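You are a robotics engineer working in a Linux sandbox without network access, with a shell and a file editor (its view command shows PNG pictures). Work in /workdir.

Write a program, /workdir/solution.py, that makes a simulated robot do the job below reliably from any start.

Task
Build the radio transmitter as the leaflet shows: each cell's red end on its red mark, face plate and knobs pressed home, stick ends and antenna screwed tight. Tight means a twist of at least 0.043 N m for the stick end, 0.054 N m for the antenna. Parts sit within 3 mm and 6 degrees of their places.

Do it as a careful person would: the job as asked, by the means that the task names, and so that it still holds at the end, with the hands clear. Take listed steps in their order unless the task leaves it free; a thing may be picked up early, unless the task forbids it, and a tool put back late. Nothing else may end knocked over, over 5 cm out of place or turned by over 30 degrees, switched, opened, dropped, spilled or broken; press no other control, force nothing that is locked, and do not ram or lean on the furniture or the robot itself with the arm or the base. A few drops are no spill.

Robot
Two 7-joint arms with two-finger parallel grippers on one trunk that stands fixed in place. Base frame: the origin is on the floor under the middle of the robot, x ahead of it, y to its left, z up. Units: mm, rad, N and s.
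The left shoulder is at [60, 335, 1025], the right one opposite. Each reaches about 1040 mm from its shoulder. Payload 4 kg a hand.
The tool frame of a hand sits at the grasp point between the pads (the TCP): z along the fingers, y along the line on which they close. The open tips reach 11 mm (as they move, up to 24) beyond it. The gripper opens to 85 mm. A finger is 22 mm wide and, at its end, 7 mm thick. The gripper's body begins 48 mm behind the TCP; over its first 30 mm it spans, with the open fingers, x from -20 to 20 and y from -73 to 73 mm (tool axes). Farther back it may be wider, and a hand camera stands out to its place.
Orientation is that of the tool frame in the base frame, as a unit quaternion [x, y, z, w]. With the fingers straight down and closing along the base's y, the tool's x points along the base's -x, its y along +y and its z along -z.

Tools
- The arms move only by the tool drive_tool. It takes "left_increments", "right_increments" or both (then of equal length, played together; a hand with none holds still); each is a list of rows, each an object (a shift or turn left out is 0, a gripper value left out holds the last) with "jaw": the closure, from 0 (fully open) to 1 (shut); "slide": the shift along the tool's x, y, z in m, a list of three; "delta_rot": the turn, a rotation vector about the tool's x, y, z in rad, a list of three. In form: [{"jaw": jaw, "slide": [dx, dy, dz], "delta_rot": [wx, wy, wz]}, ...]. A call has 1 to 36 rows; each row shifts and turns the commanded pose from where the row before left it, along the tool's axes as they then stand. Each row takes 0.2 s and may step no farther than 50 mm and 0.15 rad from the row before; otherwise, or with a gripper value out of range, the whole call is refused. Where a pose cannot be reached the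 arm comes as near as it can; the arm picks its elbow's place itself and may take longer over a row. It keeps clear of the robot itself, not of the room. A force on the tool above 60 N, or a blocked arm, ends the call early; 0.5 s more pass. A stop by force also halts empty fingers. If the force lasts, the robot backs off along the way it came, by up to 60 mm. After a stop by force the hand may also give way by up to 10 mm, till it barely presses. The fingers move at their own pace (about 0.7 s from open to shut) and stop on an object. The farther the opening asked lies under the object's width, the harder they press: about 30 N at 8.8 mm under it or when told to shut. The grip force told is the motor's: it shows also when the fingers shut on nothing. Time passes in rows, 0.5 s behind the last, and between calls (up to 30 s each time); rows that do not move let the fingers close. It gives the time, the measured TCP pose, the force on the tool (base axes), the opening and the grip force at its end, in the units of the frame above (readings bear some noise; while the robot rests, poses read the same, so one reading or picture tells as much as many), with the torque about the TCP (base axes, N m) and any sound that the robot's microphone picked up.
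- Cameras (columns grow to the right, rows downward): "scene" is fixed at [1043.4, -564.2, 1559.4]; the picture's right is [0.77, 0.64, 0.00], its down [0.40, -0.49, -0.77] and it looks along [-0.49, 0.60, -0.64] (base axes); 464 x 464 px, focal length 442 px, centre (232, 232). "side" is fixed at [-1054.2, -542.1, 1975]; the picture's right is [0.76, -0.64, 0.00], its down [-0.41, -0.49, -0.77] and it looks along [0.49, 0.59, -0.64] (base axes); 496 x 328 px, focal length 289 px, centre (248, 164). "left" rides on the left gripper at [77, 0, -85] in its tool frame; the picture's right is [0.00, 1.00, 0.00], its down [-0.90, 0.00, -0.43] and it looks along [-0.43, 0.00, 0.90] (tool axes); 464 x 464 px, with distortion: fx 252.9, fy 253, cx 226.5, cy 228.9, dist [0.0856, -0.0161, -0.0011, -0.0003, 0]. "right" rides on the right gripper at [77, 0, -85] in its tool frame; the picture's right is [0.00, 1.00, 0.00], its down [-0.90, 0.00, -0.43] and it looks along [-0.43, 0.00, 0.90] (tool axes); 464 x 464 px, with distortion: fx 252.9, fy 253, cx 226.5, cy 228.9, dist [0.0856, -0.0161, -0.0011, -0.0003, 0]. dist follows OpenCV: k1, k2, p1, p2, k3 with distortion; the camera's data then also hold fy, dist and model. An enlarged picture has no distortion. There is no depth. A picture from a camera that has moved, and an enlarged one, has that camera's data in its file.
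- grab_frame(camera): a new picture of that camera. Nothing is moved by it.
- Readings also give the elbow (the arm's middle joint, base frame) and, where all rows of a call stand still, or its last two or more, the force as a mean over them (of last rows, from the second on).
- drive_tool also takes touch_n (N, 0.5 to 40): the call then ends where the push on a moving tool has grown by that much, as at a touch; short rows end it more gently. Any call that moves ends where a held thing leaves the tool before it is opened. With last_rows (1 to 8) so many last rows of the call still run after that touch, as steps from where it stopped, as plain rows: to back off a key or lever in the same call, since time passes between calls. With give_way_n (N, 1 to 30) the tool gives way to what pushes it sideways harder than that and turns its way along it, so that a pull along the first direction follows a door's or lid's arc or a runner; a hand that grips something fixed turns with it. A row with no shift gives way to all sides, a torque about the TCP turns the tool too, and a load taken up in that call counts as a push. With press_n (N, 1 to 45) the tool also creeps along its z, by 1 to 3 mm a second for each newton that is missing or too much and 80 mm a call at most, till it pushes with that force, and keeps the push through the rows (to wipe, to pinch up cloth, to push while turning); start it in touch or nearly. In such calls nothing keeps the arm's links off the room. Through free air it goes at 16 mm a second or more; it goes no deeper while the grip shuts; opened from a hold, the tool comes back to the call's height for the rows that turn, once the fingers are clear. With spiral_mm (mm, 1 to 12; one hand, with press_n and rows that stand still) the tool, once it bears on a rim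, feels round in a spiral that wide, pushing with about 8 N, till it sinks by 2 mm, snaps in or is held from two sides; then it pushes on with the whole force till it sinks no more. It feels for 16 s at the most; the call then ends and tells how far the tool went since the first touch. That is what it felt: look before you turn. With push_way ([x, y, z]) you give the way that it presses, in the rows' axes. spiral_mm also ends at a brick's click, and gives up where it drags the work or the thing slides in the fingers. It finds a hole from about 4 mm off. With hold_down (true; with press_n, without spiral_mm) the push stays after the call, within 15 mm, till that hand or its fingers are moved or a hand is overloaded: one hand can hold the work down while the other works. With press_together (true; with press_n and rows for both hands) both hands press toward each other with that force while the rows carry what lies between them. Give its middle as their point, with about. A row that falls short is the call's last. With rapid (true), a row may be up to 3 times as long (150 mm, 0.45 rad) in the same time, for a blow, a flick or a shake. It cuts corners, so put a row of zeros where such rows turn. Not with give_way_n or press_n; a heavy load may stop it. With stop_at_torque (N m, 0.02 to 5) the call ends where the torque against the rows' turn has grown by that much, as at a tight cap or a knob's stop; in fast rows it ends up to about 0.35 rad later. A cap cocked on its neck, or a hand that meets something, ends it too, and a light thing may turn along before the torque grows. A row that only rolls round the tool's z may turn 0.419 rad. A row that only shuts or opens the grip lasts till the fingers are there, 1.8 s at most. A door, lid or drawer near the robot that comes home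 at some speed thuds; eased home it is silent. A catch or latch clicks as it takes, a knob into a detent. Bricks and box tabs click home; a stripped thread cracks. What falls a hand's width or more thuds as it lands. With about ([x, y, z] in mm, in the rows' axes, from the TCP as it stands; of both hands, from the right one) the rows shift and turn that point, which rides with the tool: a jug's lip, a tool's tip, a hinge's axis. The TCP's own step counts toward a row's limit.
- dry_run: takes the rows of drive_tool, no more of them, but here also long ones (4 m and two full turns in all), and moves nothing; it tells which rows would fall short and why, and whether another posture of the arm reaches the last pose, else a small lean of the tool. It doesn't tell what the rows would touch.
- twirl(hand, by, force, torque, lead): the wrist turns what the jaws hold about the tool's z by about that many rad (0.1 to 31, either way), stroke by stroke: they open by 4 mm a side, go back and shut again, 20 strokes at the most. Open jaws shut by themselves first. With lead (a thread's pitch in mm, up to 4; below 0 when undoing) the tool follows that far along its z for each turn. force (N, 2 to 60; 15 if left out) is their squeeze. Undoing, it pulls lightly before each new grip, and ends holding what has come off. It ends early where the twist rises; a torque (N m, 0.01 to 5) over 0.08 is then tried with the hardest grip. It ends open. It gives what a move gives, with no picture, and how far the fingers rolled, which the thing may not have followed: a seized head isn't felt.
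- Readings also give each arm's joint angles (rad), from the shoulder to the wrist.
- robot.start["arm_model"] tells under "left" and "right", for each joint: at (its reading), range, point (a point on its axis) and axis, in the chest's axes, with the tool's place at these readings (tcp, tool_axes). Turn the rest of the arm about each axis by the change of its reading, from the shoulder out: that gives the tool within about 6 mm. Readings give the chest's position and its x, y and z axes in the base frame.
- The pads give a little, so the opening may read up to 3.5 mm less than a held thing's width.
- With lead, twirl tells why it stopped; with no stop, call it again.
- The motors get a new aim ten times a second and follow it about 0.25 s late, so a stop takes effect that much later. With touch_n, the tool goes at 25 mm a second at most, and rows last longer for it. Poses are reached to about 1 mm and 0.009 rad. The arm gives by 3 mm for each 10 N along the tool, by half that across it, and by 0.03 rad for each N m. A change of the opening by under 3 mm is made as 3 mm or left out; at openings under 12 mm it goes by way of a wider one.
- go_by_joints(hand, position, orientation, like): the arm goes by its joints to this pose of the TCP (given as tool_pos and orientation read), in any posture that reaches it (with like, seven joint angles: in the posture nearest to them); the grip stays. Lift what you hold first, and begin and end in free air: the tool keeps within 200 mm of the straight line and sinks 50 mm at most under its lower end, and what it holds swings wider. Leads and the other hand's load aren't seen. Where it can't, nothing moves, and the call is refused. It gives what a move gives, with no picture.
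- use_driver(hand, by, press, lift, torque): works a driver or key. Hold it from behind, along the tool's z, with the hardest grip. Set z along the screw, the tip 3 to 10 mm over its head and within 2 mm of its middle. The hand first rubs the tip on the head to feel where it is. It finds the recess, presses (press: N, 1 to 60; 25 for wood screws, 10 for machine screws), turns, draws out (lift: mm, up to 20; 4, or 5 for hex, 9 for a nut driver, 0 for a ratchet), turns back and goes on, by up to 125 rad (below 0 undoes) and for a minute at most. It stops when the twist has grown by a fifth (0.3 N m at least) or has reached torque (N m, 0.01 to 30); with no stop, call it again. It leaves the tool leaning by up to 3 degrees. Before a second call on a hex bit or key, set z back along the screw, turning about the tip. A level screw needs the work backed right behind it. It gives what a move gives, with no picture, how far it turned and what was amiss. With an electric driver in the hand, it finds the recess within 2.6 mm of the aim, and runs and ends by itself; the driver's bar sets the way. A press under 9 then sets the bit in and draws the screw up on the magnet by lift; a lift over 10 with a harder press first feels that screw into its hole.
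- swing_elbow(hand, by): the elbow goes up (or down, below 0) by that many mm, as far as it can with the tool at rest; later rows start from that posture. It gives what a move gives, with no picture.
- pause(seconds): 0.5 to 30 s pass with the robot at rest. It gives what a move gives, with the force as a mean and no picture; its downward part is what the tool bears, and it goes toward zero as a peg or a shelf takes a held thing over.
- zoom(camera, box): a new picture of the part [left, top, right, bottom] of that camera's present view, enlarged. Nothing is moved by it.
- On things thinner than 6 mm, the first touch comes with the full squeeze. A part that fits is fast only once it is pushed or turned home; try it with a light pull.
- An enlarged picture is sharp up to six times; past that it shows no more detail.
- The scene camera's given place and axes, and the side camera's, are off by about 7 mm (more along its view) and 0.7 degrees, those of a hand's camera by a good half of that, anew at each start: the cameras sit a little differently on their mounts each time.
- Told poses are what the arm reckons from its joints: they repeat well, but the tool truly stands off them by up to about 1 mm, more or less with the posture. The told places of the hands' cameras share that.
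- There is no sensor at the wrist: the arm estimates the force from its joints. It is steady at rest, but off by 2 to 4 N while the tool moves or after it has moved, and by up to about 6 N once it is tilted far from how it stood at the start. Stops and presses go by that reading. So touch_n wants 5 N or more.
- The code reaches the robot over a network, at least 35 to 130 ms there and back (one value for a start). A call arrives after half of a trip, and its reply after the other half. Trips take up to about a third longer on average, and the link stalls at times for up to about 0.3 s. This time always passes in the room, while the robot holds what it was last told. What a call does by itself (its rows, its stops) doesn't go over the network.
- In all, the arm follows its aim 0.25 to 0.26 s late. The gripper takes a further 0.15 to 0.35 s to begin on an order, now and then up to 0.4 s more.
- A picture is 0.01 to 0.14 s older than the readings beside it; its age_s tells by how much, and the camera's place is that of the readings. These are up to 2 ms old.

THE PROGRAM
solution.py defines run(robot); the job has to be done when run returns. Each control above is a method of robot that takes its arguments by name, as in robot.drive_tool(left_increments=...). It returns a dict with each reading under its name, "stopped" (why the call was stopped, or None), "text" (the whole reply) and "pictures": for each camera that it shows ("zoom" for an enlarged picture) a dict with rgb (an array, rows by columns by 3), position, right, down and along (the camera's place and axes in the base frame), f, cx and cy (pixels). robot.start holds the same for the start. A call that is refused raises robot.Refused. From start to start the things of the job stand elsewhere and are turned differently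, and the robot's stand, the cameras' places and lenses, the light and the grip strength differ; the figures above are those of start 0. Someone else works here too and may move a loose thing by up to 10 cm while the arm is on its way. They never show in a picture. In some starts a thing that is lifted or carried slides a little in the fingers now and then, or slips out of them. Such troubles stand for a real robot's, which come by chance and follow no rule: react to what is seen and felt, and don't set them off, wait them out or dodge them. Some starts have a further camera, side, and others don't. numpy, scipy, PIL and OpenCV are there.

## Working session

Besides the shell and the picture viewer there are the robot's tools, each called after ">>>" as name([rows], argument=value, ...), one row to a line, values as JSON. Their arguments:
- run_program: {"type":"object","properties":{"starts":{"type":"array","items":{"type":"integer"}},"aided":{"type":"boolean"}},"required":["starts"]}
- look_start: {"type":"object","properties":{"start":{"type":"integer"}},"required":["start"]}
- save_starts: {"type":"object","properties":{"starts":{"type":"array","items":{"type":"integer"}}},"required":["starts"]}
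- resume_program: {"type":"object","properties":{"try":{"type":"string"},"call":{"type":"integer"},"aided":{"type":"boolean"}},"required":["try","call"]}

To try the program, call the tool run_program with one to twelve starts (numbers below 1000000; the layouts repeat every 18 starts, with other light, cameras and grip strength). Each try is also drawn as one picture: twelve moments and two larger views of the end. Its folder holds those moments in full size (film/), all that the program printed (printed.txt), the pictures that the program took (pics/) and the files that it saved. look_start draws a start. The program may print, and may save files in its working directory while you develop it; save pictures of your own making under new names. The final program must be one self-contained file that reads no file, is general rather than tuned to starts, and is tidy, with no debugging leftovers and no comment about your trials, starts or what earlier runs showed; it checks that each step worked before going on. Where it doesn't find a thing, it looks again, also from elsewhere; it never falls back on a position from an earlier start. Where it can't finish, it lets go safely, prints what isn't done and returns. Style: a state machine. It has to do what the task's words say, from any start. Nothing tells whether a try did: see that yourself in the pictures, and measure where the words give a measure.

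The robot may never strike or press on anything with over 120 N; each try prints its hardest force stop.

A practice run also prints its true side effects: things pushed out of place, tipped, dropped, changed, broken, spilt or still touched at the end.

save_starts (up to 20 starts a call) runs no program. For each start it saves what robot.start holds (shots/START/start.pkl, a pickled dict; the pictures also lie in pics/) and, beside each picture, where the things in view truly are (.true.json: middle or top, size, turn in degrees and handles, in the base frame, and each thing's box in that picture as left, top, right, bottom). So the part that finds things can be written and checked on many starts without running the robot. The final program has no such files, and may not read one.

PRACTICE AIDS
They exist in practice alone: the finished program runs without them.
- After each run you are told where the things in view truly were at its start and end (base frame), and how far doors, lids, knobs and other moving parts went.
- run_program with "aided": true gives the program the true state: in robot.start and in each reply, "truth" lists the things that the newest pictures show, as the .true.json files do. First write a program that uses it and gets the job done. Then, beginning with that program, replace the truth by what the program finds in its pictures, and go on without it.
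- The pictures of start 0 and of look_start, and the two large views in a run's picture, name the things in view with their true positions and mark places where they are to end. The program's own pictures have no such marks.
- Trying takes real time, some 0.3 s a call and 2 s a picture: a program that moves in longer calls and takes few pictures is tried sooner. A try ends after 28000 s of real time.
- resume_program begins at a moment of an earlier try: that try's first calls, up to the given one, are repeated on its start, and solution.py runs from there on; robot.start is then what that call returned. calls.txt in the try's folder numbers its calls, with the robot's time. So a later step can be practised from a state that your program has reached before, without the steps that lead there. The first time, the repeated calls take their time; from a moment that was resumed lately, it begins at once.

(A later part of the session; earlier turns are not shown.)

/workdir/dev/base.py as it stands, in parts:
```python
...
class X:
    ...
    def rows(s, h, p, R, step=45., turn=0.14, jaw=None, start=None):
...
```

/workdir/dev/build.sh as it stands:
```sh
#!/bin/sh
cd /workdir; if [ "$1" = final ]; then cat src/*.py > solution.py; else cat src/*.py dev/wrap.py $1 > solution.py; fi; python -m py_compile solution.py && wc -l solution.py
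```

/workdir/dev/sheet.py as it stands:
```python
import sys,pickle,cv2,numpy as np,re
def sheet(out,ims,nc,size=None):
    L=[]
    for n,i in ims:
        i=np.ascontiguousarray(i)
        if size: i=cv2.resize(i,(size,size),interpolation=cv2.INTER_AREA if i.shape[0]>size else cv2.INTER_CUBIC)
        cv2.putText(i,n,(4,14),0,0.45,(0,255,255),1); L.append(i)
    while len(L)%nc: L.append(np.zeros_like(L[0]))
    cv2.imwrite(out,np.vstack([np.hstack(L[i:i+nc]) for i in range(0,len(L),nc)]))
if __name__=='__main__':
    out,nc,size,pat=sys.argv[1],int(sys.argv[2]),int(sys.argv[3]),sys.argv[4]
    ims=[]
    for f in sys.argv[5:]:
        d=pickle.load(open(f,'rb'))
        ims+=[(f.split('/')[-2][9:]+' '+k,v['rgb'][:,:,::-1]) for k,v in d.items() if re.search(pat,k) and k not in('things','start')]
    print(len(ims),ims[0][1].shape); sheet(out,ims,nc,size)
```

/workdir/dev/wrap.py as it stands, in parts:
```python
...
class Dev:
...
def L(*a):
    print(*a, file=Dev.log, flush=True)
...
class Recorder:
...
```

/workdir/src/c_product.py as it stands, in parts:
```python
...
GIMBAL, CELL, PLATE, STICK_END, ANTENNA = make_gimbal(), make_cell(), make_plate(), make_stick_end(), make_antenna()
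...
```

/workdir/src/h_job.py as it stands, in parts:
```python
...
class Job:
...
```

```bash
cd /workdir; cat > dev/dropper.py <<'E'

# ---- dev only: lets parts fall on their way, to practise recovery
_rng=np.random.default_rng(int(time.time()*1000)%2**31); _seen=set(); DROP_P=0.6
_carry=Job.carry
def _dropping(s):
    if id(s.step) not in _seen and s.move.to_seat:
        _seen.add(id(s.step))
        if _rng.random()<(0.3 if s.step.kind is PLATE else DROP_P): Dev.drop=s.move.width
    try: return _carry(s)
    finally: Dev.drop=None
Job.carry=_dropping
_getattr=Recorder.__getattr__
def _ga(s,name):
    call=_getattr(s,name)
    def g(**kw):
        if name=='drive_tool' and getattr(Dev,'drop',None):
            key=[k for k in kw if k.endswith('increments')][0]; rows=kw[key]
            if len(rows)>2:
                i=int(_rng.integers(len(rows)//4,len(rows))); rows=[dict(r) for r in rows[:i+3]]
                rows[i]['jaw']=float(max(1-(Dev.drop+14)/85,0)); Dev.drop=None
                L('   DEV DROP at row',i,'of',len(kw[key]))
                r=dict(call(**{key:rows[:33]+[{'slide':[0,0,0]}]*3})); r['stopped']='dev drop'; return r
        return call(**kw)
    return g
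Recorder.__getattr__=_ga
E
cat dev/limit.py; dev/build.sh dev/dropper.py
```

```text
_rec=Job.recover
def recover(s):
    Dev.n=getattr(Dev,'n',0)+1
    if Dev.n>7: raise SystemError('dev limit')
    return _rec(s)
Job.recover=recover
1999 solution.py
```

>>> run_program(starts=[90,91,93,94], aided=true)

```text
start 90: the program ran to its end; ended at 335 s after 192 calls; force stops 0; side effects: none; picture: runs/026_start90/film.png
truly, at the start (base frame, mm): stick gimbal middle [528.0, -151.0, 778.0], turned 56.0 degrees; stick gimbal middle [765.0, -220.0, 778.0], turned -94.0 degrees; radio module middle [705.0, -270.0, 762.0], turned -6.0 degrees; display module middle [689.0, -192.0, 765.0], turned -43.0 degrees; round cell middle [570.0, -204.0, 761.0], turned 0.0 degrees; round cell middle [570.0, -266.0, 761.0], turned -180.0 degrees; stick end middle [609.0, -127.0, 759.0], turned 28.0 degrees; stick end middle [660.0, -277.0, 759.0], turned 163.0 degrees; trim knob middle [534.0, 237.0, 760.0], turned 114.0 degrees; trim knob middle [597.0, 191.0, 760.0], turned 18.0 degrees; face plate middle [710.0, 200.0, 774.0], turned -90.0 degrees; menu knob middle [565.0, 22.0, 760.0], turned 162.0 degrees; antenna middle [780.0, -277.0, 796.0], turned -90.0 degrees; folded teal t-shirt middle [638.0, -435.0, 771.0], turned -89.0 degrees; folded teal t-shirt middle [647.0, -442.0, 750.0], turned -91.0 degrees; gear grease jar middle [590.0, 370.0, 769.0], turned -90.0 degrees
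truly, at the end (base frame, mm): stick gimbal middle [715.0, -53.0, 782.0], turned -180.0 degrees; stick gimbal middle [715.0, 42.0, 782.0], turned 0.0 degrees; radio module middle [714.0, -6.0, 766.0], turned 90.0 degrees; display module middle [689.0, -192.0, 765.0], turned -43.0 degrees; round cell middle [664.0, 34.0, 771.0], turned -90.0 degrees; round cell middle [570.0, -266.0, 761.0], turned -180.0 degrees; stick end middle [611.0, -131.0, 759.0], turned -54.0 degrees; stick end middle [661.0, -273.0, 759.0], turned 80.0 degrees; trim knob middle [534.0, 237.0, 760.0], turned 114.0 degrees; trim knob middle [597.0, 191.0, 760.0], turned 18.0 degrees; face plate middle [710.0, 200.0, 774.0], turned -90.0 degrees; menu knob middle [565.0, 22.0, 760.0], turned 162.0 degrees; antenna middle [780.0, -277.0, 796.0], turned -90.0 degrees; gear grease jar middle [590.0, 370.0, 769.0], turned -90.0 degrees; folded teal t-shirt middle [638.0, -435.0, 771.0], turned -89.0 degrees; canopy polish bottle middle [665.0, 370.0, 789.0], turned -90.0 degrees
carry: the right arm dev drop
recover: the cell is not where it was
plan: there is no way to take hold of the cell
plan: there is no way to take hold of the cell
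plan: there is no way to take hold of the cell
plan: there is no way to take hold of the cell
plan: there is no way to take hold of the cell
plan: there is no way to take hold of the cell
Not fitted: cell, cell, display module, face plate, stick end, stick end, menu knob, trim knob, trim knob, antenna

start 91: the program ran to its end; ended at 1970 s after 962 calls; force stops 0; side effects: none; picture: runs/026_start91/film.png
truly, at the start (base frame, mm): stick gimbal middle [736.0, -82.0, 778.0], turned 32.0 degrees; stick gimbal middle [806.0, -167.0, 778.0], turned -31.0 degrees; radio module middle [726.0, -208.0, 762.0], turned -30.0 degrees; display module middle [699.0, -144.0, 765.0], turned -8.0 degrees; round cell middle [570.0, -154.0, 761.0], turned 0.0 degrees; round cell middle [570.0, -216.0, 761.0], turned -180.0 degrees; stick end middle [565.0, 0.0, 759.0], turned 52.0 degrees; stick end middle [533.0, -118.0, 759.0], turned 107.0 degrees; trim knob middle [529.0, 323.0, 760.0], turned -123.0 degrees; trim knob middle [592.0, 187.0, 760.0], turned -162.0 degrees; face plate middle [710.0, 250.0, 774.0], turned -90.0 degrees; menu knob middle [533.0, 108.0, 760.0], turned -136.0 degrees; antenna middle [780.0, -227.0, 796.0], turned -90.0 degrees; gear grease jar middle [590.0, 420.0, 769.0], turned -90.0 degrees; folded teal t-shirt middle [638.0, -385.0, 771.0], turned -89.0 degrees; canopy polish bottle middle [665.0, 420.0, 789.0], turned -90.0 degrees
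truly, at the end (base frame, mm): stick gimbal middle [715.0, 91.0, 782.0], turned 89.0 degrees; stick gimbal middle [714.0, -3.0, 782.0], turned -1.0 degrees; radio module middle [715.0, 44.0, 766.0], turned -91.0 degrees; display module middle [620.0, 50.0, 769.0], turned 89.0 degrees; round cell middle [664.0, 86.0, 771.0], turned -91.0 degrees; round cell middle [664.0, 4.0, 771.0], turned -91.0 degrees; stick end middle [715.0, 91.0, 811.0], turned -29.0 degrees; stick end middle [714.0, -3.0, 811.0], turned -109.0 degrees; trim knob middle [757.0, -18.0, 797.0], turned 157.0 degrees; trim knob middle [759.0, 106.0, 797.0], turned -40.0 degrees; face plate middle [685.0, 45.0, 795.0], turned -91.0 degrees; menu knob middle [620.0, -17.0, 797.0], turned -97.0 degrees; antenna middle [759.0, 44.0, 832.0], turned -46.0 degrees; gear grease jar middle [590.0, 420.0, 769.0], turned -90.0 degrees; folded teal t-shirt middle [638.0, -385.0, 771.0], turned -89.0 degrees; canopy polish bottle middle [665.0, 420.0, 789.0], turned -90.0 degrees
carry: the right arm dev drop
recover: the radio module is not where it was
carry: the right arm dev drop
recover: the stick gimbal is not where it was
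carry: the left arm dev drop
recover: the cell is not where it was
carry: the right arm dev drop
recover: the cell is not where it was
carry: the left arm dev drop
recover: the stick end is not where it was
carry: the right arm dev drop
recover: the stick end is not where it was
carry: the left arm dev drop
recover: the menu knob is not where it was
carry: the left arm dev drop
recover: the trim knob is not where it was
The transmitter is built.

start 93: the program ran to its end; ended at 1642 s after 795 calls; force stops 0; side effects: none; picture: runs/026_start93/film.png
truly, at the start (base frame, mm): stick gimbal middle [835.0, 2.0, 773.0], turned 49.0 degrees; stick gimbal middle [792.0, -119.0, 778.0], turned 35.0 degrees; radio module middle [688.0, -192.0, 762.0], turned 41.0 degrees; display module middle [700.0, -115.0, 765.0], turned -93.0 degrees; round cell middle [570.0, -154.0, 761.0], turned 0.0 degrees; round cell middle [570.0, -216.0, 761.0], turned -180.0 degrees; stick end middle [582.0, -85.0, 759.0], turned -114.0 degrees; stick end middle [634.0, -241.0, 759.0], turned -17.0 degrees; trim knob middle [575.0, 340.0, 760.0], turned -30.0 degrees; trim knob middle [565.0, 252.0, 760.0], turned -90.0 degrees; face plate middle [710.0, 250.0, 774.0], turned -90.0 degrees; menu knob middle [556.0, 32.0, 760.0], turned 169.0 degrees; antenna middle [780.0, -227.0, 796.0], turned -90.0 degrees; folded teal t-shirt middle [638.0, -385.0, 771.0], turned -89.0 degrees; folded teal t-shirt middle [647.0, -392.0, 750.0], turned -91.0 degrees; transmitter case middle [685.0, 45.0, 775.0], turned -90.0 degrees
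truly, at the end (base frame, mm): stick gimbal middle [716.0, 91.0, 782.0], turned -1.0 degrees; stick gimbal middle [716.0, -3.0, 782.0], turned 89.0 degrees; radio module middle [716.0, 45.0, 766.0], turned 90.0 degrees; display module middle [621.0, 50.0, 769.0], turned -90.0 degrees; round cell middle [665.0, 85.0, 771.0], turned -90.0 degrees; round cell middle [665.0, 5.0, 771.0], turned -90.0 degrees; stick end middle [716.0, 91.0, 811.0], turned -52.0 degrees; stick end middle [716.0, -3.0, 811.0], turned 108.0 degrees; trim knob middle [759.0, -18.0, 797.0], turned -134.0 degrees; trim knob middle [759.0, 106.0, 797.0], turned 25.0 degrees; face plate middle [686.0, 45.0, 795.0], turned -90.0 degrees; menu knob middle [622.0, -17.0, 797.0], turned 140.0 degrees; antenna middle [760.0, 44.0, 832.0], turned -42.0 degrees; gear grease jar middle [590.0, 420.0, 769.0], turned -90.0 degrees; folded teal t-shirt middle [638.0, -385.0, 771.0], turned -89.0 degrees; canopy polish bottle middle [665.0, 420.0, 789.0], turned -90.0 degrees
carry: the left arm dev drop
recover: the cell is not where it was
carry: the right arm dev drop
recover: the cell is not where it was
carry: the left arm dev drop
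recover: the stick end is not where it was
carry: the left arm dev drop
recover: the menu knob is not where it was
carry: the left arm dev drop
recover: the trim knob is not where it was
carry: the right arm dev drop
recover: the antenna is not where it was
The transmitter is built.

start 94: the program ran to its end; ended at 2175 s after 1159 calls; force stops 0; side effects: none; picture: runs/026_start94/film.png
truly, at the start (base frame, mm): stick gimbal middle [574.0, -102.0, 778.0], turned -99.0 degrees; stick gimbal middle [765.0, -170.0, 778.0], turned -94.0 degrees; radio module middle [652.0, -187.0, 762.0], turned -106.0 degrees; display module middle [658.0, -117.0, 765.0], turned 79.0 degrees; round cell middle [570.0, -154.0, 761.0], turned 0.0 degrees; round cell middle [570.0, -216.0, 761.0], turned -180.0 degrees; stick end middle [588.0, 204.0, 759.0], turned 175.0 degrees; stick end middle [833.0, -159.0, 747.0], turned -26.0 degrees; trim knob middle [522.0, 332.0, 760.0], turned 176.0 degrees; trim knob middle [523.0, 278.0, 760.0], turned -127.0 degrees; face plate middle [710.0, 250.0, 774.0], turned -90.0 degrees; menu knob middle [545.0, 186.0, 760.0], turned -54.0 degrees; antenna middle [780.0, -227.0, 796.0], turned -90.0 degrees; transmitter case middle [685.0, 45.0, 775.0], turned -90.0 degrees; transmitter building board middle [665.0, 45.0, 752.0], turned -90.0 degrees; gear grease jar middle [590.0, 420.0, 769.0], turned -90.0 degrees
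truly, at the end (base frame, mm): stick gimbal middle [716.0, 91.0, 782.0], turned 89.0 degrees; stick gimbal middle [714.0, -3.0, 782.0], turned 179.0 degrees; radio module middle [715.0, 44.0, 766.0], turned -91.0 degrees; display module middle [620.0, 51.0, 769.0], turned -91.0 degrees; round cell middle [664.0, 85.0, 771.0], turned -91.0 degrees; round cell middle [663.0, 5.0, 771.0], turned -91.0 degrees; stick end middle [716.0, 91.0, 811.0], turned -38.0 degrees; stick end middle [714.0, -3.0, 811.0], turned 103.0 degrees; trim knob middle [757.0, -18.0, 797.0], turned 63.0 degrees; trim knob middle [758.0, 106.0, 797.0], turned -129.0 degrees; face plate middle [685.0, 45.0, 795.0], turned -91.0 degrees; menu knob middle [620.0, -16.0, 797.0], turned -103.0 degrees; antenna middle [759.0, 44.0, 832.0], turned 1.0 degrees; gear grease jar middle [590.0, 420.0, 769.0], turned -90.0 degrees; folded teal t-shirt middle [638.0, -385.0, 771.0], turned -89.0 degrees; canopy polish bottle middle [665.0, 420.0, 789.0], turned -90.0 degrees
carry: the right arm dev drop
recover: the radio module is not where it was
pick: the stick gimbal is not where it was
carry: the right arm dev drop
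recover: the stick gimbal is not where it was
carry: the left arm dev drop
recover: the cell is not where it was
carry: the right arm dev drop
recover: the cell is not where it was
carry: the left arm dev drop
recover: the display module is not where it was
carry: the left arm dev drop
recover: the face plate is not where it was
inspect: the face plate is not where it was
inspect: the face plate is not where it was
inspect: the face plate is not where it was
inspect: the face plate is not where it was
inspect: the face plate is not where it was
inspect: the face plate is not where it was
inspect: the face plate is not where it was
inspect: the face plate is not where it was
carry: the left arm dev drop
recover: the stick end is not where it was
carry: the left arm stopped in row 11 (left hand): the held thing left the tool; the commanded pose is now the measured one
recover: the stick end is not where it was
carry: the left arm dev drop
recover: the menu knob is not where it was
carry: the left arm dev drop
recover: the trim knob is not where it was
The transmitter is built.
```

```bash
cd /workdir; cat dev/seg.sh; cat dev/h5.py; W=230 dev/seg.sh 026_start90 130 200
```

```text
#!/bin/sh
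# seg.sh RUN FROMCALL TOCALL [full] : condensed log between two call numbers
awk -v lo=$2 -v hi=$3 '/^[A-Z_]+ #/{c=substr($2,2)+0} c>=lo&&c<=hi' /workdir/runs/$1/log.txt | grep -vE '^(CHOOSE|PLAN|RECOVER)|JUMP|margins' | awk '/fit attempt/{n++; if(n>1) next} !/fit attempt/{n=0} {print}' | if [ -z "$4" ]; then grep -vE '^    \.[lr] n[0-9]+ .* w[0-9.]+ +$'; else cat; fi | sed -E 's/ +/ /g; s/\[ /[/g; s/the (left|right) tool went since the first touch//; s/stopped in row ([0-9]+) \((left|right) hand\): (.{22}).*/STOP\1 \3/' | cut -c1-${W:-150}
# h5.py RUN CALL : saves bench, arms, thing and seat at the first next_move at or after this call
import sys,pickle,glob,types
exec(open('/workdir/dev/replay.py').read().split("if __name__")[0])
rd='/workdir/runs/'+sys.argv[1]
load_program(rd,False)
_n=next_move
def next_move(arms,bench,thing,seat,failures):
    if Dev.calls>=int(sys.argv[2]):
        pickle.dump(dict(case=bench.case,board=bench.board,things=[(t.kind.name,t.pose.copy(),t.fitted,t is thing) for t in bench.things],seat=seat,failures=failures,mounts=[a.mount for a in arms]),open('/workdir/bench/p_%s_%s.pkl'%tuple(sys.argv[1:3]),'wb')); raise Done('saved')
    return _n(arms,bench,thing,seat,failures)
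replay(rd)
CARRY #130 t237 cell
 DEV DROP at row 14 of 15
 SETBACK the right arm dev drop
 SETBACK the cell is not where it was
SURVEY #132 t243 cell
 fit find_plate face plate sup 1.00 d[0.6 0.4 -0.8] r[-0.4 0.9 0. ] TRUE d[0. 0.3 0.1] y-90 t0
 ways menu knob 1 1.15 [564.5 21.1 759.5] y32.2 t0.0 TRUE d[-0.5 -0.9 -0.5] y162 t0
 ways trim knob 1 1.15 [533.9 237.1 759.9] y31.9 t0.0 TRUE d[-0.1 0.1 -0.1] y114 t0
 ways trim knob 1 1.09 [597.1 191.2 759.9] y10.4 t0.0 TRUE d[0.1 0.2 -0.1] y18 t0
 ways stick end 1 1.08 [610.9 -132.1 758.5] y42.7 t87.0 TRUE d[-0.1 -1.1 -0.5] y-54 t87
 ways antenna 1 0.44 [451.8 -26. 746.6] y137.6 t90.0 ; 0.31 [451.4 -25.5 746.6] y-46.5 t90.0 TRUE d[-328.2 251. -49.4] y-90 t0
 ways cell 1 1.07 [569.7 -267.8 760.4] y-90.1 t90.0 TRUE d[-0.3 -1.8 -0.6] y-180 t10
 ways display module 1 0.93 [689.3 -193.1 764.6] y47.3 t0.1 TRUE d[0.3 -1.1 -0.4] y-43 t0
 ways stick end 1 1.05 [661.3 -275.1 758.5] y-15.9 t87.0 TRUE d[0.3 -2.1 -0.5] y80 t87
 ways antenna 1 1.13 [780.8 -277.1 795.6] y-17.9 t0.1 TRUE d[0.8 -0.1 -0.4] y-90 t0
 ways cell 1 1.11 [664.5 37.4 770.6] y0.5 t90.0 TRUE d[0.5 3.4 -0.4] y-90 t24
INSPECT #167 t288 cell
 ways cell 2 0.92 [664.8 34.9 770.7] y0.6 t90.0 TRUE d[0.8 0.9 -0.3] y-90 t24
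 ways cell 2 1.03 [664.5 47.4 770.7] y-2.5 t90.0 TRUE d[0.5 13.4 -0.3] y-90 t24
 SETBACK there is no way to take hold of the cell
INSPECT #171 t294 cell
 ways cell 2 1.02 [664.5 47. 770.7] y-2.4 t90.0 TRUE d[0.5 13. -0.3] y-90 t24
 ways cell 2 1.03 [664.5 46.9 770.7] y-179.6 t90.0 TRUE d[0.5 12.9 -0.3] y-90 t24
 SETBACK there is no way to take hold of the cell
INSPECT #175 t301 cell
 ways cell 2 0.98 [664.6 46.9 770.7] y-22.9 t90.0 TRUE d[0.6 12.9 -0.3] y-90 t24
 ways cell 2 0.99 [664.6 46.9 770.7] y-132.9 t90.0 TRUE d[0.6 12.9 -0.3] y-90 t24
 SETBACK there is no way to take hold of the cell
INSPECT #179 t307 cell
 ways cell 2 1.04 [664.4 46.9 770.7] y0.4 t90.0 TRUE d[0.4 12.9 -0.3] y-90 t24
 ways cell 2 1.03 [664.5 46.9 770.7] y-179.5 t90.0 TRUE d[0.5 12.9 -0.3] y-90 t24
 SETBACK there is no way to take hold of the cell
INSPECT #183 t315 cell
 ways cell 2 1.03 [664.3 46.8 770.7] y0.3 t90.0 TRUE d[0.3 12.8 -0.3] y-90 t24
 ways cell 2 1.03 [664.4 46.8 770.7] y-1.9 t90.0 TRUE d[0.4 12.8 -0.3] y-90 t24
 SETBACK there is no way to take hold of the cell
INSPECT #187 t322 cell
 ways cell 2 1.00 [664.6 46.7 770.7] y0.5 t90.0 TRUE d[0.6 12.7 -0.3] y-90 t24
 ways cell 2 0.99 [664.7 46.7 770.7] y-179.3 t90.0 TRUE d[0.7 12.7 -0.3] y-90 t24
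 SETBACK there is no way to take hold of the cell
FINISH #191 t329 cell
END t335 calls 192 real 426 cpu 62
```

View /workdir/runs/026_start90/film.png

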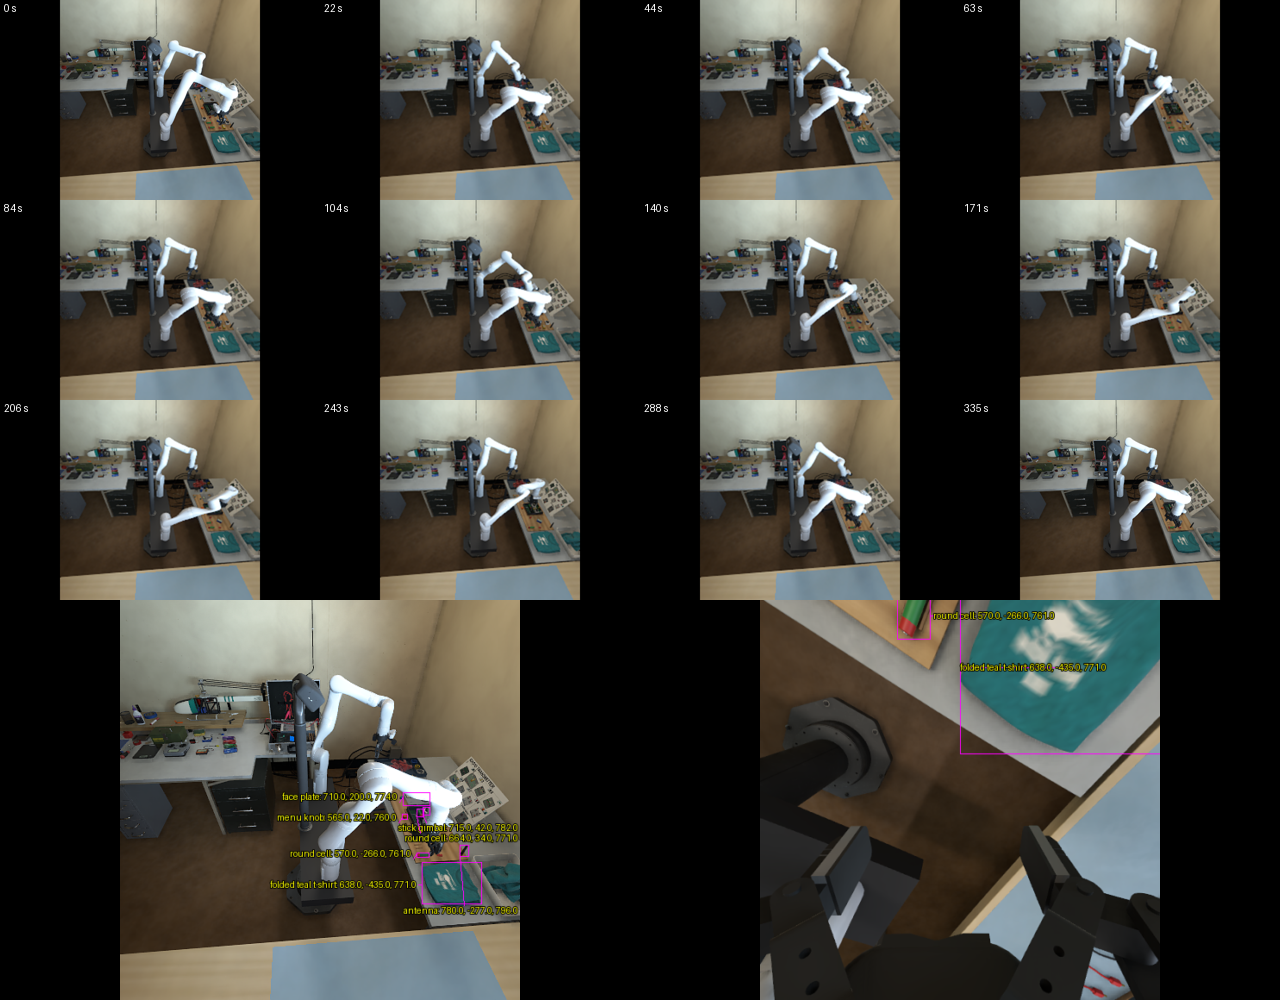

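```bash
cd /workdir; cat src/b_view.py; python dev/replay.py 026_start90 'ways' 167 172
```

```text
# ---------------------------------------------------------------- pictures

PIXELS = 464
VIEW_SLACK = 0.35  # how far the told places of two pictures may disagree
WOOD = np.array([1.265, 1.0, 0.72])
# weights of red, green and blue; an edge of the shade 'either' may rise or fall
SHADES = {'pale': (0, 0, 1), 'cool': (-1, 0.75, 0), 'dark': (-1, 0, 0), 'dim': (0, 0, -1), 'either': (0.6, 0.4, 0)}
# hue and its tolerance (degrees), least saturation
COLOURS = {'red': (-2, 17, 0.36), 'orange': (17, 8, 0.5), 'yellow': (47, 13, 0.6), 'green': (125, 40, 0.25),
           'teal': (183, 32, 0.2), 'blue': (227, 25, 0.33)}


def camera_pose(picture):
    u, _, vt = np.linalg.svd(np.c_[picture['right'], picture['down'], picture['along']])
    return frame(u @ vt, picture['position'])


def ramp(values, middle, half):
    return np.clip(0.5 + (values - middle) / (2 * half), 0, 1)


class View:
    """A picture of a hand's camera."""

    def __init__(self, arm, picture):
        self.arm, self.width = arm, arm.width
        self.tool = shift(arm.offset) @ camera_pose(picture) @ inv(arm.told_mount)
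        self.rgb = picture['rgb'].astype(np.float32)
        self.f, self.centre = picture['f'], np.array([picture['cx'], picture['cy']]) - 0.5
        self.maps, self.hands = {}, {}

    @property
    def camera(self):
        return self.tool @ self.arm.mount

    def pixels(self, local):
        return self.f * local[..., :2] / np.maximum(local[..., 2:], 1) + self.centre

    def project(self, points):
        return self.pixels(moved(inv(self.camera), points))

    def ground(self, pixel, height):
        """The point at this height that the pixel shows."""
        ray, eye = self.camera[:3, :3] @ np.r_[(pixel - self.centre) / self.f, 1], self.camera[:3, 3]
        return eye + ray * (height - eye[2]) / ray[2]

    def map(self, name):
        """How much each pixel looks like this: a shade, a colour, or black."""
        if name not in self.maps:
            rgb = cv2.GaussianBlur(self.rgb, (0, 0), 0.7) * self.arm.balance
            if name in SHADES:
                self.maps[name] = rgb @ np.float32(SHADES[name])
            elif name == 'black':
                self.maps[name] = ramp(-rgb.max(2), -0.5, 0.15)
            else:
                hue, saturation, value = cv2.split(cv2.cvtColor(rgb.astype(np.float32), cv2.COLOR_RGB2HSV))
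                middle, spread, least = COLOURS[name]
                self.maps[name] = ramp(value, 0.2, 0.08) * ramp(saturation, least, 0.12) \
                    * ramp(-abs((hue - middle + 180) % 360 - 180), -spread, 0.4 * spread)
        return self.maps[name]

    def read(self, image, pixels):
        return map_coordinates(image, [pixels[..., 1], pixels[..., 0]], order=1, cval=np.nan)

    def colours(self, points):
        return np.stack([self.read(self.rgb[..., i], self.project(points)) for i in range(3)], -1)

    def stencil(self, solids, margin=0):
        """The pixels that these convex solids (in the camera's frame) cover."""
        mask = np.zeros((PIXELS, PIXELS), np.uint8)
        for solid in solids:
            hull = cv2.convexHull(np.clip(self.pixels(solid) * 8, -3e4, 3e4).astype(np.int32))
            cv2.fillConvexPoly(mask, hull, 1, shift=3)
        return cv2.dilate(mask, np.ones((2 * margin + 1,) * 2, np.uint8)).astype(np.float32)

    def hand(self, held=False):
        """The pixels that the hand hides; of a held thing, the fingers' inner faces hide nothing."""
        if held not in self.hands:
            tip, half = tip_length(self.width) - 3.5, self.width / 2
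            solids = [corners((10 if held else -11, 11), (half, half + 7), (tip - 35, tip)),
                      corners((-8, 8), (half + 7, half + 13), (tip - 40, tip - 8)),
                      corners((-18, 18), (half + 1, half + 16), (-70, tip - 44))]
            solids += [solid * [1, -1, 1] for solid in solids] + [corners((-36, 36), (-45, 45), (-95, -64))]
            self.hands[held] = self.stencil([moved(inv(self.arm.mount), solid) for solid in solids], 2)
        return self.hands[held]

    def shows(self, local, held=False):
        """Whether these points (in the camera's frame) are in the picture and not behind the hand."""
        return self.read(self.hand(held), self.pixels(local)) < 0.5

    def edges(self, name, pixels, normals, reach):
        """Where the map drops most along each normal, and whether that is a clear edge."""
        steps = np.arange(-int(reach) - 4, int(reach) + 5)
        across = pixels[:, None] + steps[:, None] * normals[:, None]
        profiles = [self.read(self.map(look), across) for look in (('either', 'pale') if name == 'either' else (name,))]
        drops = np.nan_to_num(-gaussian_filter1d(profiles, 1.0, axis=2, order=1))
        drops = norm(drops, axis=0) if name == 'either' else drops[0]
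        peaks = (drops[:, 1:-1] >= drops[:, :-2]) & (drops[:, 1:-1] >= drops[:, 2:]) & (abs(steps[1:-1]) <= reach)
        scores = peaks * drops[:, 1:-1] * np.exp(-(steps[1:-1] / reach) ** 2)
        best, rows = scores.argmax(1) + 1, np.arange(len(pixels))
        before, peak, after = (drops[rows, best + i] for i in (-1, 0, 1))
        offsets = steps[best] + 0.5 * (before - after) / np.minimum(before - 2 * peak + after, -1e-6)
        clear = (scores.max(1) > 0) & (peak > (0.015 if name in SHADES else 0.06))
        return pixels + offsets[:, None] * normals, clear


# ---------------------------------------------------------------- fitting models to pictures

@dataclass
class Outline:
    """A convex solid, or a flat patch that faces one way, and the map that is high inside of it."""
    points: np.ndarray
    look: str
    facing: np.ndarray = None
    keep: object = lambda points: np.ones(len(points), bool)
    rough: float = 0.2


def stations(loop, count):
    """Evenly spaced places along a closed loop: the side that each lies on, and how far along it."""
    arc = np.r_[0, np.cumsum(norm(np.roll(loop, -1, 0) - loop, axis=1))]
    places = np.interp((np.arange(count) + 0.5) * arc[-1] / count, arc, np.arange(len(arc)))
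    return places.astype(int), places[:, None] % 1


def trace(view, outlines, to_camera, shows):
    """Points along the outlines where the view shows them, with their outward normals in the picture.

    A solid hides the outlines that are listed before it, and the solids of its own look.
    """
    eye, traces = inv(to_camera)[:3, 3], []
    masks = [None if o.facing is not None or len(outlines) == 1 else view.stencil([moved(to_camera, o.points)], 1)
             for o in outlines]
    for i, outline in enumerate(outlines):
        if outline.facing is not None and unit(eye - outline.points.mean(0)) @ outline.facing < 0.3:
            continue
        pixels = view.pixels(moved(to_camera, outline.points))
        order = cv2.convexHull(pixels.astype(np.float32), returnPoints=False)[:, 0]
        sides, shares = stations(pixels[order], int(np.clip(np.ptp(pixels, axis=0).sum() / 3, 16, 80)))
        first, second = order[sides], np.roll(order, -1)[sides]
        points = outline.points[first] * (1 - shares) + outline.points[second] * shares
        normals = unit(pixels[second] - pixels[first]) @ [[0, -1], [1, 0]]
        pixels = view.pixels(moved(to_camera, points))
        shown = shows(view, moved(to_camera, points)) & outline.keep(points)
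        for j, mask in enumerate(masks):
            if mask is not None and j != i and (j > i or (outlines[j].look == outline.look and masks[i] is not None)):
                shown &= view.read(mask, pixels) < 0.5
        if shown.any():
            traces.append((outline, points[shown], pixels[shown], normals[shown]))
    return traces


def align(sights, spread, reaches):
    """Finds the parameters that lay the outlines on the pictures' edges.

    A sight is a view, its outlines, a function from the parameters to their pose before the camera,
    and a test of what is in sight. The parameters are expected within their spread of zero.
    Gives the parameters, and the share of the outlines that lies on an edge.
    """
    x, spread = np.zeros(len(spread)), np.maximum(spread, 1e-4)
    for reach in reaches:
        found = []
        for view, outlines, place, shows in sights:
            traces = trace(view, outlines, place(x), shows)
            if not traces:
                continue
            points, normals = (np.vstack([t[i] for t in traces]) for i in (1, 3))
            scale = view.f / max(moved(place(x), points)[:, 2].mean(), 30)
            edges = [(*view.edges(outline.look, pixels, ways, max(reach * scale, 2)),
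                      np.full(len(pixels), max(outline.rough, 0.4 / scale))) for outline, _, pixels, ways in traces]
            found.append((view, place, points, normals / scale, *map(np.concatenate, zip(*edges))))
        if sum(len(f[2]) for f in found) < 12:
            return x, 0.0

        def misses(y):
            return np.concatenate([((view.pixels(moved(place(y), points)) - edges) * normals).sum(1)
                                   for view, place, points, normals, edges, _, _ in found])

        clear, noise = (np.concatenate([f[i] for f in found]) for i in (5, 6))
        miss = misses(x)
        slopes = np.stack([(misses(x + 0.01 * e) - miss) / 0.01 for e in np.eye(len(x))], 1)
        step = np.zeros(len(x))
        for _ in range(5):
            weights = 0.25 * clear / noise ** 2 / (1 + ((miss + slopes @ step) / np.maximum(reach / 4, noise)) ** 2)
            step = -np.linalg.solve(slopes.T * weights @ slopes + np.diag(spread ** -2.0),
                                    slopes.T * weights @ miss + x / spread ** 2)
        x = x + step
    return x, np.mean(clear & (abs(miss + slopes @ step) < 2.5 * noise))


def fit(views, outlines, pose, spread, reaches=(3, 2, 1, 0.7), axes=np.eye(4), shows=View.shows):
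    """The pose near the given one that the views show, and how well it fits (0 to 1).

    The spread is that of the shifts along and the turns (degrees) about the axes, at the model's middle.
    """
    pivot = frame(axes[:3, :3], at(pose, np.vstack([o.points for o in outlines]).mean(0)))
    rest = inv(pivot) @ pose

    def placer(i, base):
        return lambda x: shift(*x[6 + 2 * i:8 + 2 * i], 0) @ base @ nudge(x[:6]) @ rest

    sights = [(view, outlines, placer(i, inv(view.camera) @ pivot), shows) for i, view in enumerate(views)]
    x, support = align(sights, [*spread] + [VIEW_SLACK * (len(views) > 1)] * 2 * len(views), reaches)
    return pivot @ nudge(x[:6]) @ rest, support


def refit(view, outlines, pose, spread, shows):
    """Like fit, but while that is poor it is begun again from places round the pose."""
    found = fit([view], outlines, pose, spread, shows=shows)
    if found[1] < 0.85:
        for offset in ring(min(1.5 * spread[0], 4), 0, 6):
            other = fit([view], outlines, shift(offset) @ pose, spread, shows=shows)
            found = other if other[1] > found[1] + 0.05 else found
    return found


def agreement(view, patches, to_camera, blur):
    """For many poses of flat patches before the camera: how well each follows the picture's edges."""
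    scores = np.zeros(len(to_camera))
    blur = max(blur * view.f / np.median(to_camera[:, 2, 3]), 1)
    for patch in patches:
        slope = np.dstack(np.gradient(cv2.GaussianBlur(view.map(patch.look), (0, 0), blur))[::-1]) * blur
        slope = np.pad(slope / (norm(slope, axis=2, keepdims=True) + 0.03), ((1, 1), (1, 1), (0, 0)))
        sides, shares = stations(patch.points, 16)
        alongs = (np.roll(patch.points, -1, 0) - patch.points)[sides]
        points = patch.points[sides] + shares * alongs
        for point, along in zip(points[patch.keep(points)], alongs[patch.keep(points)]):
            here, ahead = view.pixels(at(to_camera, point)), view.pixels(at(to_camera, point + unit(along)))
            column, row = np.clip(here + 1.5, 0, PIXELS + 1).astype(int).T
            score = (slope[row, column] * (unit(ahead - here) @ [[0, -1], [1, 0]])).sum(1)
            scores += abs(score) if patch.look == 'either' else score
    return scores


def scatter(pose, xs, ys, zs, turns):
    """The pose, shifted along the base's axes and turned about the vertical in every combination."""
    poses = np.repeat([about(pose[:3, 3], spin(Z, turn)) @ pose for turn in turns], len(xs) * len(ys) * len(zs), 0)
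    poses[:, :3, 3] += np.tile(corners(xs, ys, zs), (len(turns), 1))
    return poses


def search(view, patches, base):
    """Where in the whole view pale and dark patches stand, level and on this height: a score and a pose."""
    def band(image):
        return cv2.GaussianBlur(image, (0, 0), 1) - cv2.GaussianBlur(image, (0, 0), 3)

    height = patches[0].points[0, 2]
    ticks = np.arange(-400, 401, 2.0)
    ground = view.ground(view.centre, base + height) + np.dstack(np.meshgrid(ticks, ticks, 0))
    pixels = view.project(ground)
    image = np.tanh(band(np.nan_to_num(view.read(view.map('pale'), pixels), nan=0.6)) / 0.04)
    image = np.float32(image * (view.read(view.hand(), pixels) < 0.5))
    best = (-np.inf, None)
    for yaw in range(0, 360, 4):
        template = np.full((121, 121), patches[0].look == 'dark', np.float32)
        for patch in patches:
            cells = (moved(spin(Z, yaw), patch.points)[:, :2] / 2 + 60) * 8
            cv2.fillConvexPoly(template, cells.astype(np.int32), float(patch.look == 'pale'), shift=3)
        template = band(template)
        _, score, _, (column, row) = cv2.minMaxLoc(cv2.matchTemplate(image, template / abs(template).sum(), cv2.TM_CCORR))
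        if score > best[0]:
            best = (score, shift(ground[row + 60, column + 60] - height * Z) @ spin(Z, yaw))
    return best


carry: the right arm dev drop
diverged at 73: drive_tool vs zoom
0Traceback (most recent call last):
  File "/workdir/dev/replay.py", line 43, in <module>
    print(n); sheet('/workdir/v/a.png',ims,min(nc,n),min(696,1500//nc))
              ~~~~~^^^^^^^^^^^^^^^^^^^^^^^^^^^^^^^^^^^^^^^^^^^^^^^^^^^^
  File "/workdir/dev/sheet.py", line 8, in sheet
    while len(L)%nc: L.append(np.zeros_like(L[0]))
          ~~~~~~^~~
ZeroDivisionError: integer modulo by zero
```

View /workdir/v/a.png

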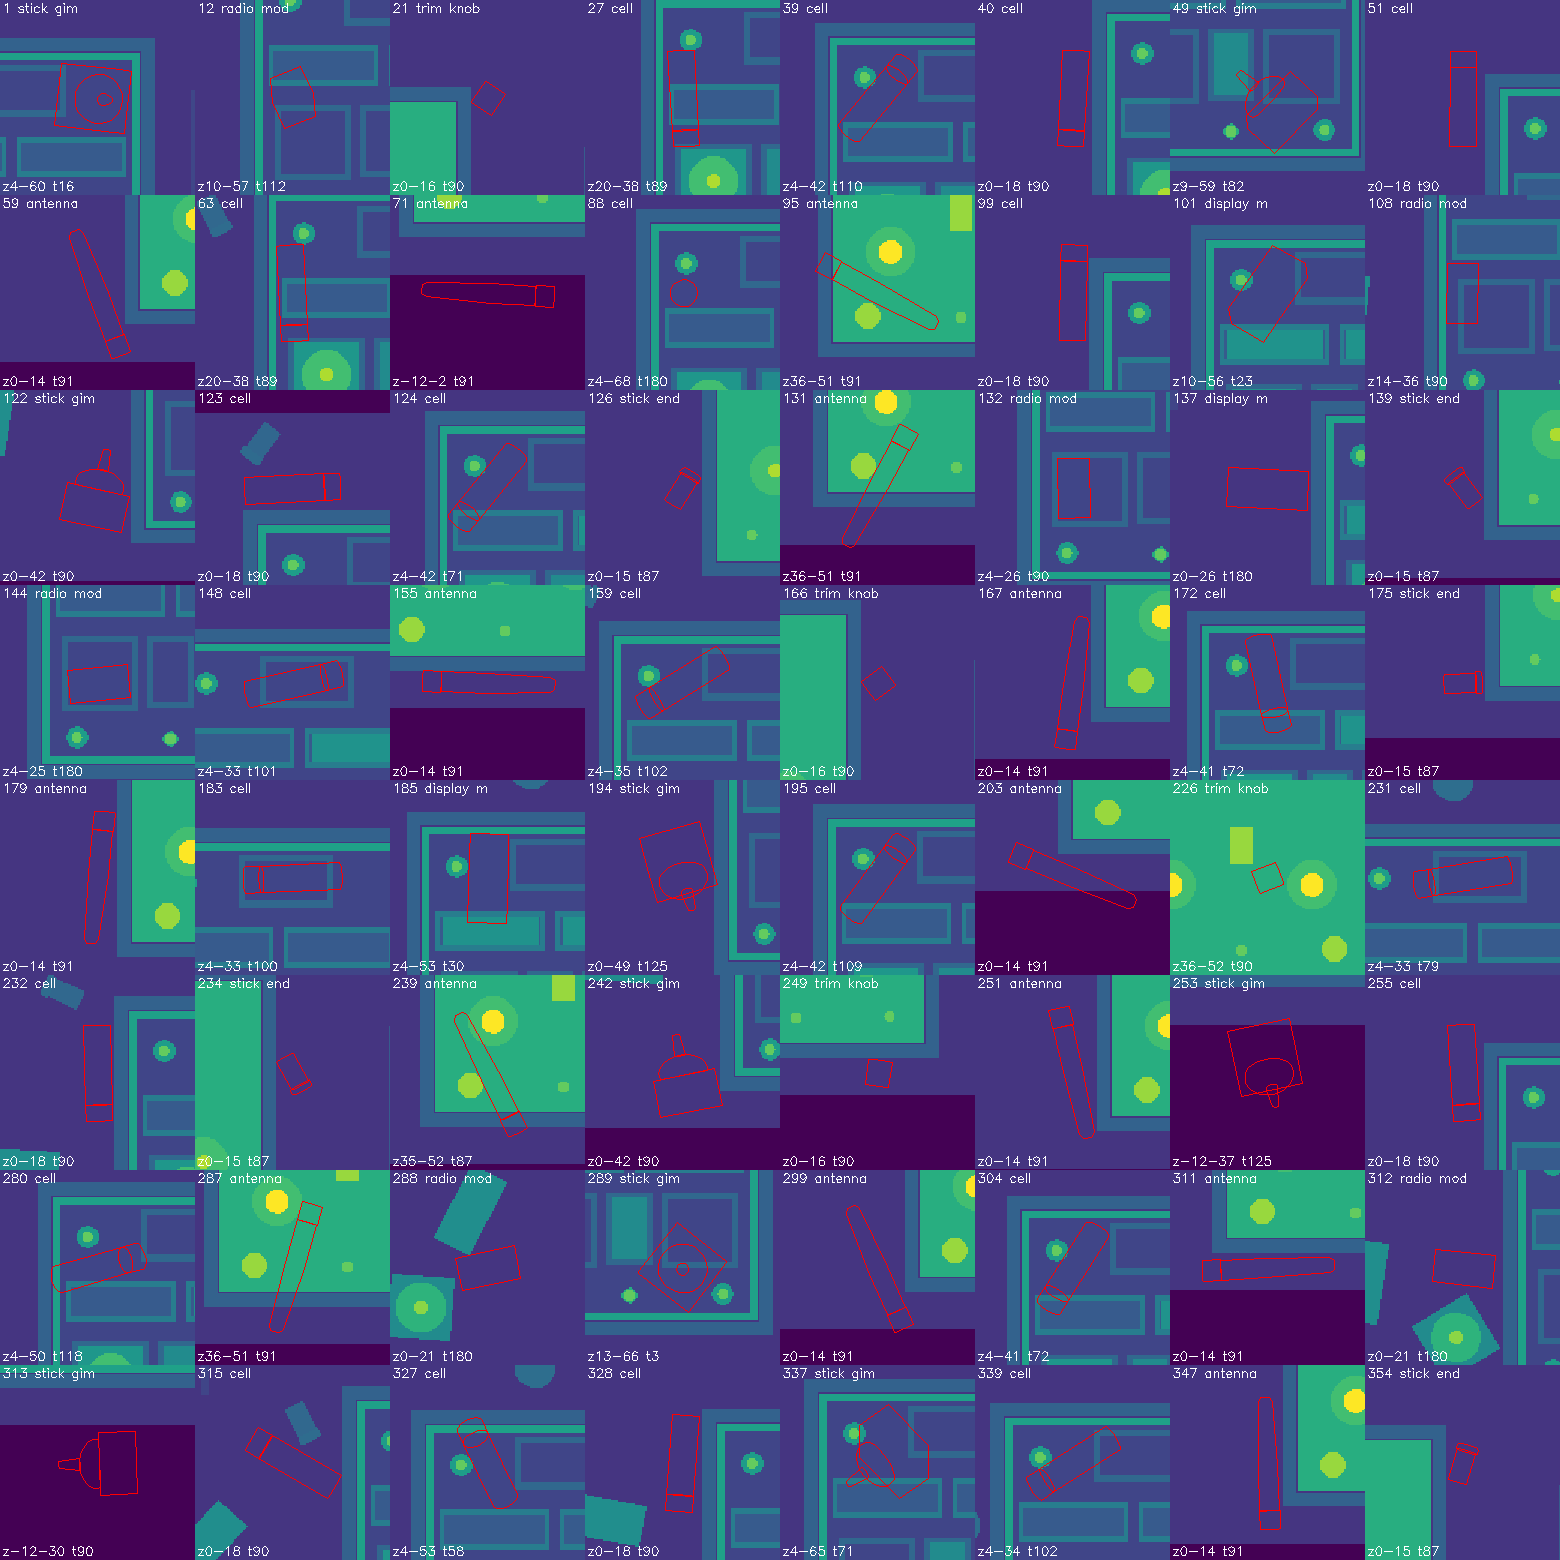

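```bash
cd /workdir; cat dev/replay.py; cat dev/h3.py; cat dev/t36.py; grep -A1 -B3 "DEV DROP" runs/026_start94/log.txt | cut -c1-100 | head -30
```

```text
import sys,pickle,glob,os,re,io
sys.path.insert(0,'/workdir/dev')
from sheet import sheet
class Done(BaseException): pass
class Fake:
    class Refused(Exception): pass
    def __init__(s,run,upto=1e9):
        s.f=open(run+'/rec.pkl','rb'); s.start=pickle.load(s.f); s.n=0; s.upto=upto
    def __getattr__(s,name):
        def call(**kw):
            s.n+=1
            try: n,r=pickle.load(s.f)
            except EOFError: raise Done('end')
            if n!=name or s.n>s.upto: raise Done('diverged at %d: %s vs %s'%(s.n,name,n))
            if isinstance(r,str): raise s.Refused(r)
            r['pictures']={k:dict(p,rgb=cv2.imdecode(p['rgb'],1)) for k,p in r['pictures'].items()}
            return r
        return call
def show(v,outlines=(),pose=None,shows=None,k=1.5):
    im=cv2.resize(np.ascontiguousarray((255*(v.rgb/255)**0.8).astype(np.uint8)[:,:,::-1]),None,fx=k,fy=k,interpolation=cv2.INTER_CUBIC)
    if outlines:
        for _,P,px,n in trace(v,outlines,inv(v.camera)@pose,shows or View.shows):
            for p in px: cv2.circle(im,tuple(((p+0.5)*k*16-8).astype(int).tolist()),18,(0,255,255),-1,cv2.LINE_AA,4)
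    return im
def load_program(run,current):
    fs=sorted(glob.glob('/workdir/src/*.py'))+['/workdir/dev/wrap.py'] if current else [run+'/solution.py']
    for f in fs: exec(compile(open(f).read(),f,'exec'),globals())
def replay(run_dir,upto=1e9,log=None):
    Dev.replay=True; Dev.log=log or io.StringIO(); Dev.calls=0
    try: globals()['run'](Fake(run_dir,upto))
    except Done as e: print(e)
if __name__=='__main__':
    # replay.py RUN pattern lo hi [cur] : overlay sheet of the fits between two calls
    rd=glob.glob('/workdir/runs/'+sys.argv[1])[0]; pat,lo,hi=sys.argv[2],int(sys.argv[3]),int(sys.argv[4])
    load_program(rd,len(sys.argv)>5); ims={}
    def hook(who,views,outlines,pose,shows,sup):
        if re.search(pat,who) and lo<=Dev.calls<=hi:
            for i,v in enumerate(views):
                key=(who,id(v.rgb) if who=='ways' else Dev.calls,i,id(outlines))
                if key not in ims or who=='ways' or sup>ims[key][2]: ims[key]=('%d %s %.2f'%(Dev.calls,who,sup),show(v,outlines,pose,shows),sup,v)
    Dev.hook=hook; replay(rd,hi,open('/workdir/v/replay.txt','w'))
    ims=[v[:2] for v in ims.values()]; n=len(ims); nc=2 if n<=4 else 3 if n<=9 else 4 if n<=16 else 5 if n<=25 else 6
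    print(n); sheet('/workdir/v/a.png',ims,min(nc,n),min(696,1500//nc))
# harvest the inspect views (last weigh of each inspect) and the pick views
import sys,pickle,glob,types
exec(open('/workdir/dev/replay.py').read().split("if __name__")[0])
rd='/workdir/runs/'+sys.argv[1]
load_program(rd,False)
out=[]
def pack(view):
    a=view.arm
    return dict(rgb=cv2.imencode('.png',view.rgb.astype(np.uint8))[1],tool=view.tool,f=view.f,centre=view.centre,width=view.width,mount=a.mount,balance=a.balance,side=a.side)
_w=Bench.weigh
def weigh(s,views,thing,floor):
    r=_w(s,views,thing,floor)
    if len(views)>1:
        e=dict(who='inspect',views=[pack(v) for v in views],kind=thing.kind.name,start=thing.pose.copy(),res=[(a,t.pose.copy()) for a,t in r],case=s.case.copy(),board=s.board.copy(),things=[(t.kind.name,t.pose.copy(),t.fitted,False) for t in s.things],truth=Dev.truth,call=Dev.calls)
        if out and out[-1]['call']==e['call']: out.pop()
        out.append(e)
    return r
Bench.weigh=weigh
try: replay(rd)
except SystemError: pass
pickle.dump(out,open('/workdir/bench/h2_i%s.pkl'%sys.argv[1],'wb')); print(sys.argv[1],len(out))
exec(open('/workdir/dev/lib.py').read())
import time
for e in entries(sys.argv[1]):
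    b,_=bench_of(e); kind=KINDS[e['kind']]; views=[unpack(v) for v in e['views']]
    point=at(e['start'],kind.middle); t=truth(e,kind.name,point)
    me=min((x for x in b.things if x.kind is kind),key=lambda x:norm(x.middle-point)); floor=b.floor(me)
    if not t: continue
    t0=time.time(); point=me.middle
    ways=b.recognise(views,kind,point,floor)
    def D(s,p):
        tilt=angle_between(p[:3,2],Z); d=at(p,kind.middle)-t['centre']
        tt=t['tilt']+(90 if kind is CELL else 0)*0
        return '%.2f t%.0f d%.1f'%(s,tilt,norm(d))
    old=e['res'][0]; new=(ways[0][0],ways[0][1].pose)
    dv=deviation(Thing(kind,old[1]),new[1])
    flag=old[0]<1.06 or new[0]<1.06 or dv[2]>8
    if flag: print(e['run'],e['call'],kind.name,len(views),'true t',t['tilt'],np.array(t['centre']),'| old',D(*old),'| new',D(*new),'diff %.0f'%dv[2],'%.0fs'%(time.time()-t0),flush=True)
    .r n1 [ 647.5 -186.2  789.2] e[ 0.  -0.5  0. ] a0.2 F[-0.5 -0.3  1.6] w22.0  
    .r n3 [ 647.  -185.3  817.2] e[-0.4  0.2 -0.2] a0.2 F[-1.3 -1.6  0.1] w22.0  
CARRY #73 t134 radio module
   DEV DROP at row 6 of 8
    .r n8 [710.4  45.  819.7] e[ 0.4 -0.2 -0.8] a0.2 F[-0.7 -0.1  0.9] w36.1  
--
    .r n1 [ 708.6 -195.1  790.2] e[0.1 0.2 0.3] a0.2 F[-0.5 -1.1  1.3] w42.2  
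    .r n5 [ 708.2 -195.5  843.2] e[-0.2  0.1  1. ] a0.4 F[-1.1 -0.5  0.6] w42.2  
CARRY #205 t347 stick gimbal
   DEV DROP at row 10 of 17
    .r n17 [713.  -44.4 850.2] e[ -1.1 -38.2   3.6] a18.6 F[-0.5 -1.2  1.5] w55.9  
--
    .l n1 [ 564.5 -154.1  784.1] e[ 0.1 -0.1  0.7] a0.2 F[ 1.2 -0.1  1.2] w17.5  
    .l n3 [ 563.9 -154.7  813.1] e[-0.5 -0.7  0.6] a0.2 F[ 1.  -0.4 -0.4] w17.5  
CARRY #286 t501 cell
   DEV DROP at row 5 of 17
    .l n17 [610.6 -39.7 844.4] e[ -54.1 -130.3   20.1] a48.2 F[ 0.8 -1.7  2.7] w31.5  
--
    .r n1 [ 569.5 -215.6  782.3] e[ 0.4 -0.2  0. ] a0.4 F[ 1.  -0.1  1.2] w17.5  
    .r n3 [ 569.5 -215.   811.9] e[0.1 0.4 0.6] a0.2 F[ 0.1 -0.7  0.1] w17.5  
CARRY #338 t574 cell
   DEV DROP at row 10 of 15
    .r n15 [655.2 -11.5 843.2] e[ -7.7 -17.1  21.1] a7.2 F[ 0.1 -0.9  0.7] w31.5  
--
    .l n1 [558.2 249.6 787.2] e[0.1 0.4 0.1] a0.3 F[ 1.  -1.   0.4] w54.0  
    .l n3 [557.6 250.  815.2] e[-0.8  0.6 -0.2] a0.3 F[ 0.4 -0.5 -1.5] w54.0  
CARRY #414 t701 display module
   DEV DROP at row 3 of 8
    .l n8 [606.2  83.8 847. ] e[-9.4 33.  27.1] a0.3 F[ 1.4 -1.  -0.2] w68.0  
--
```

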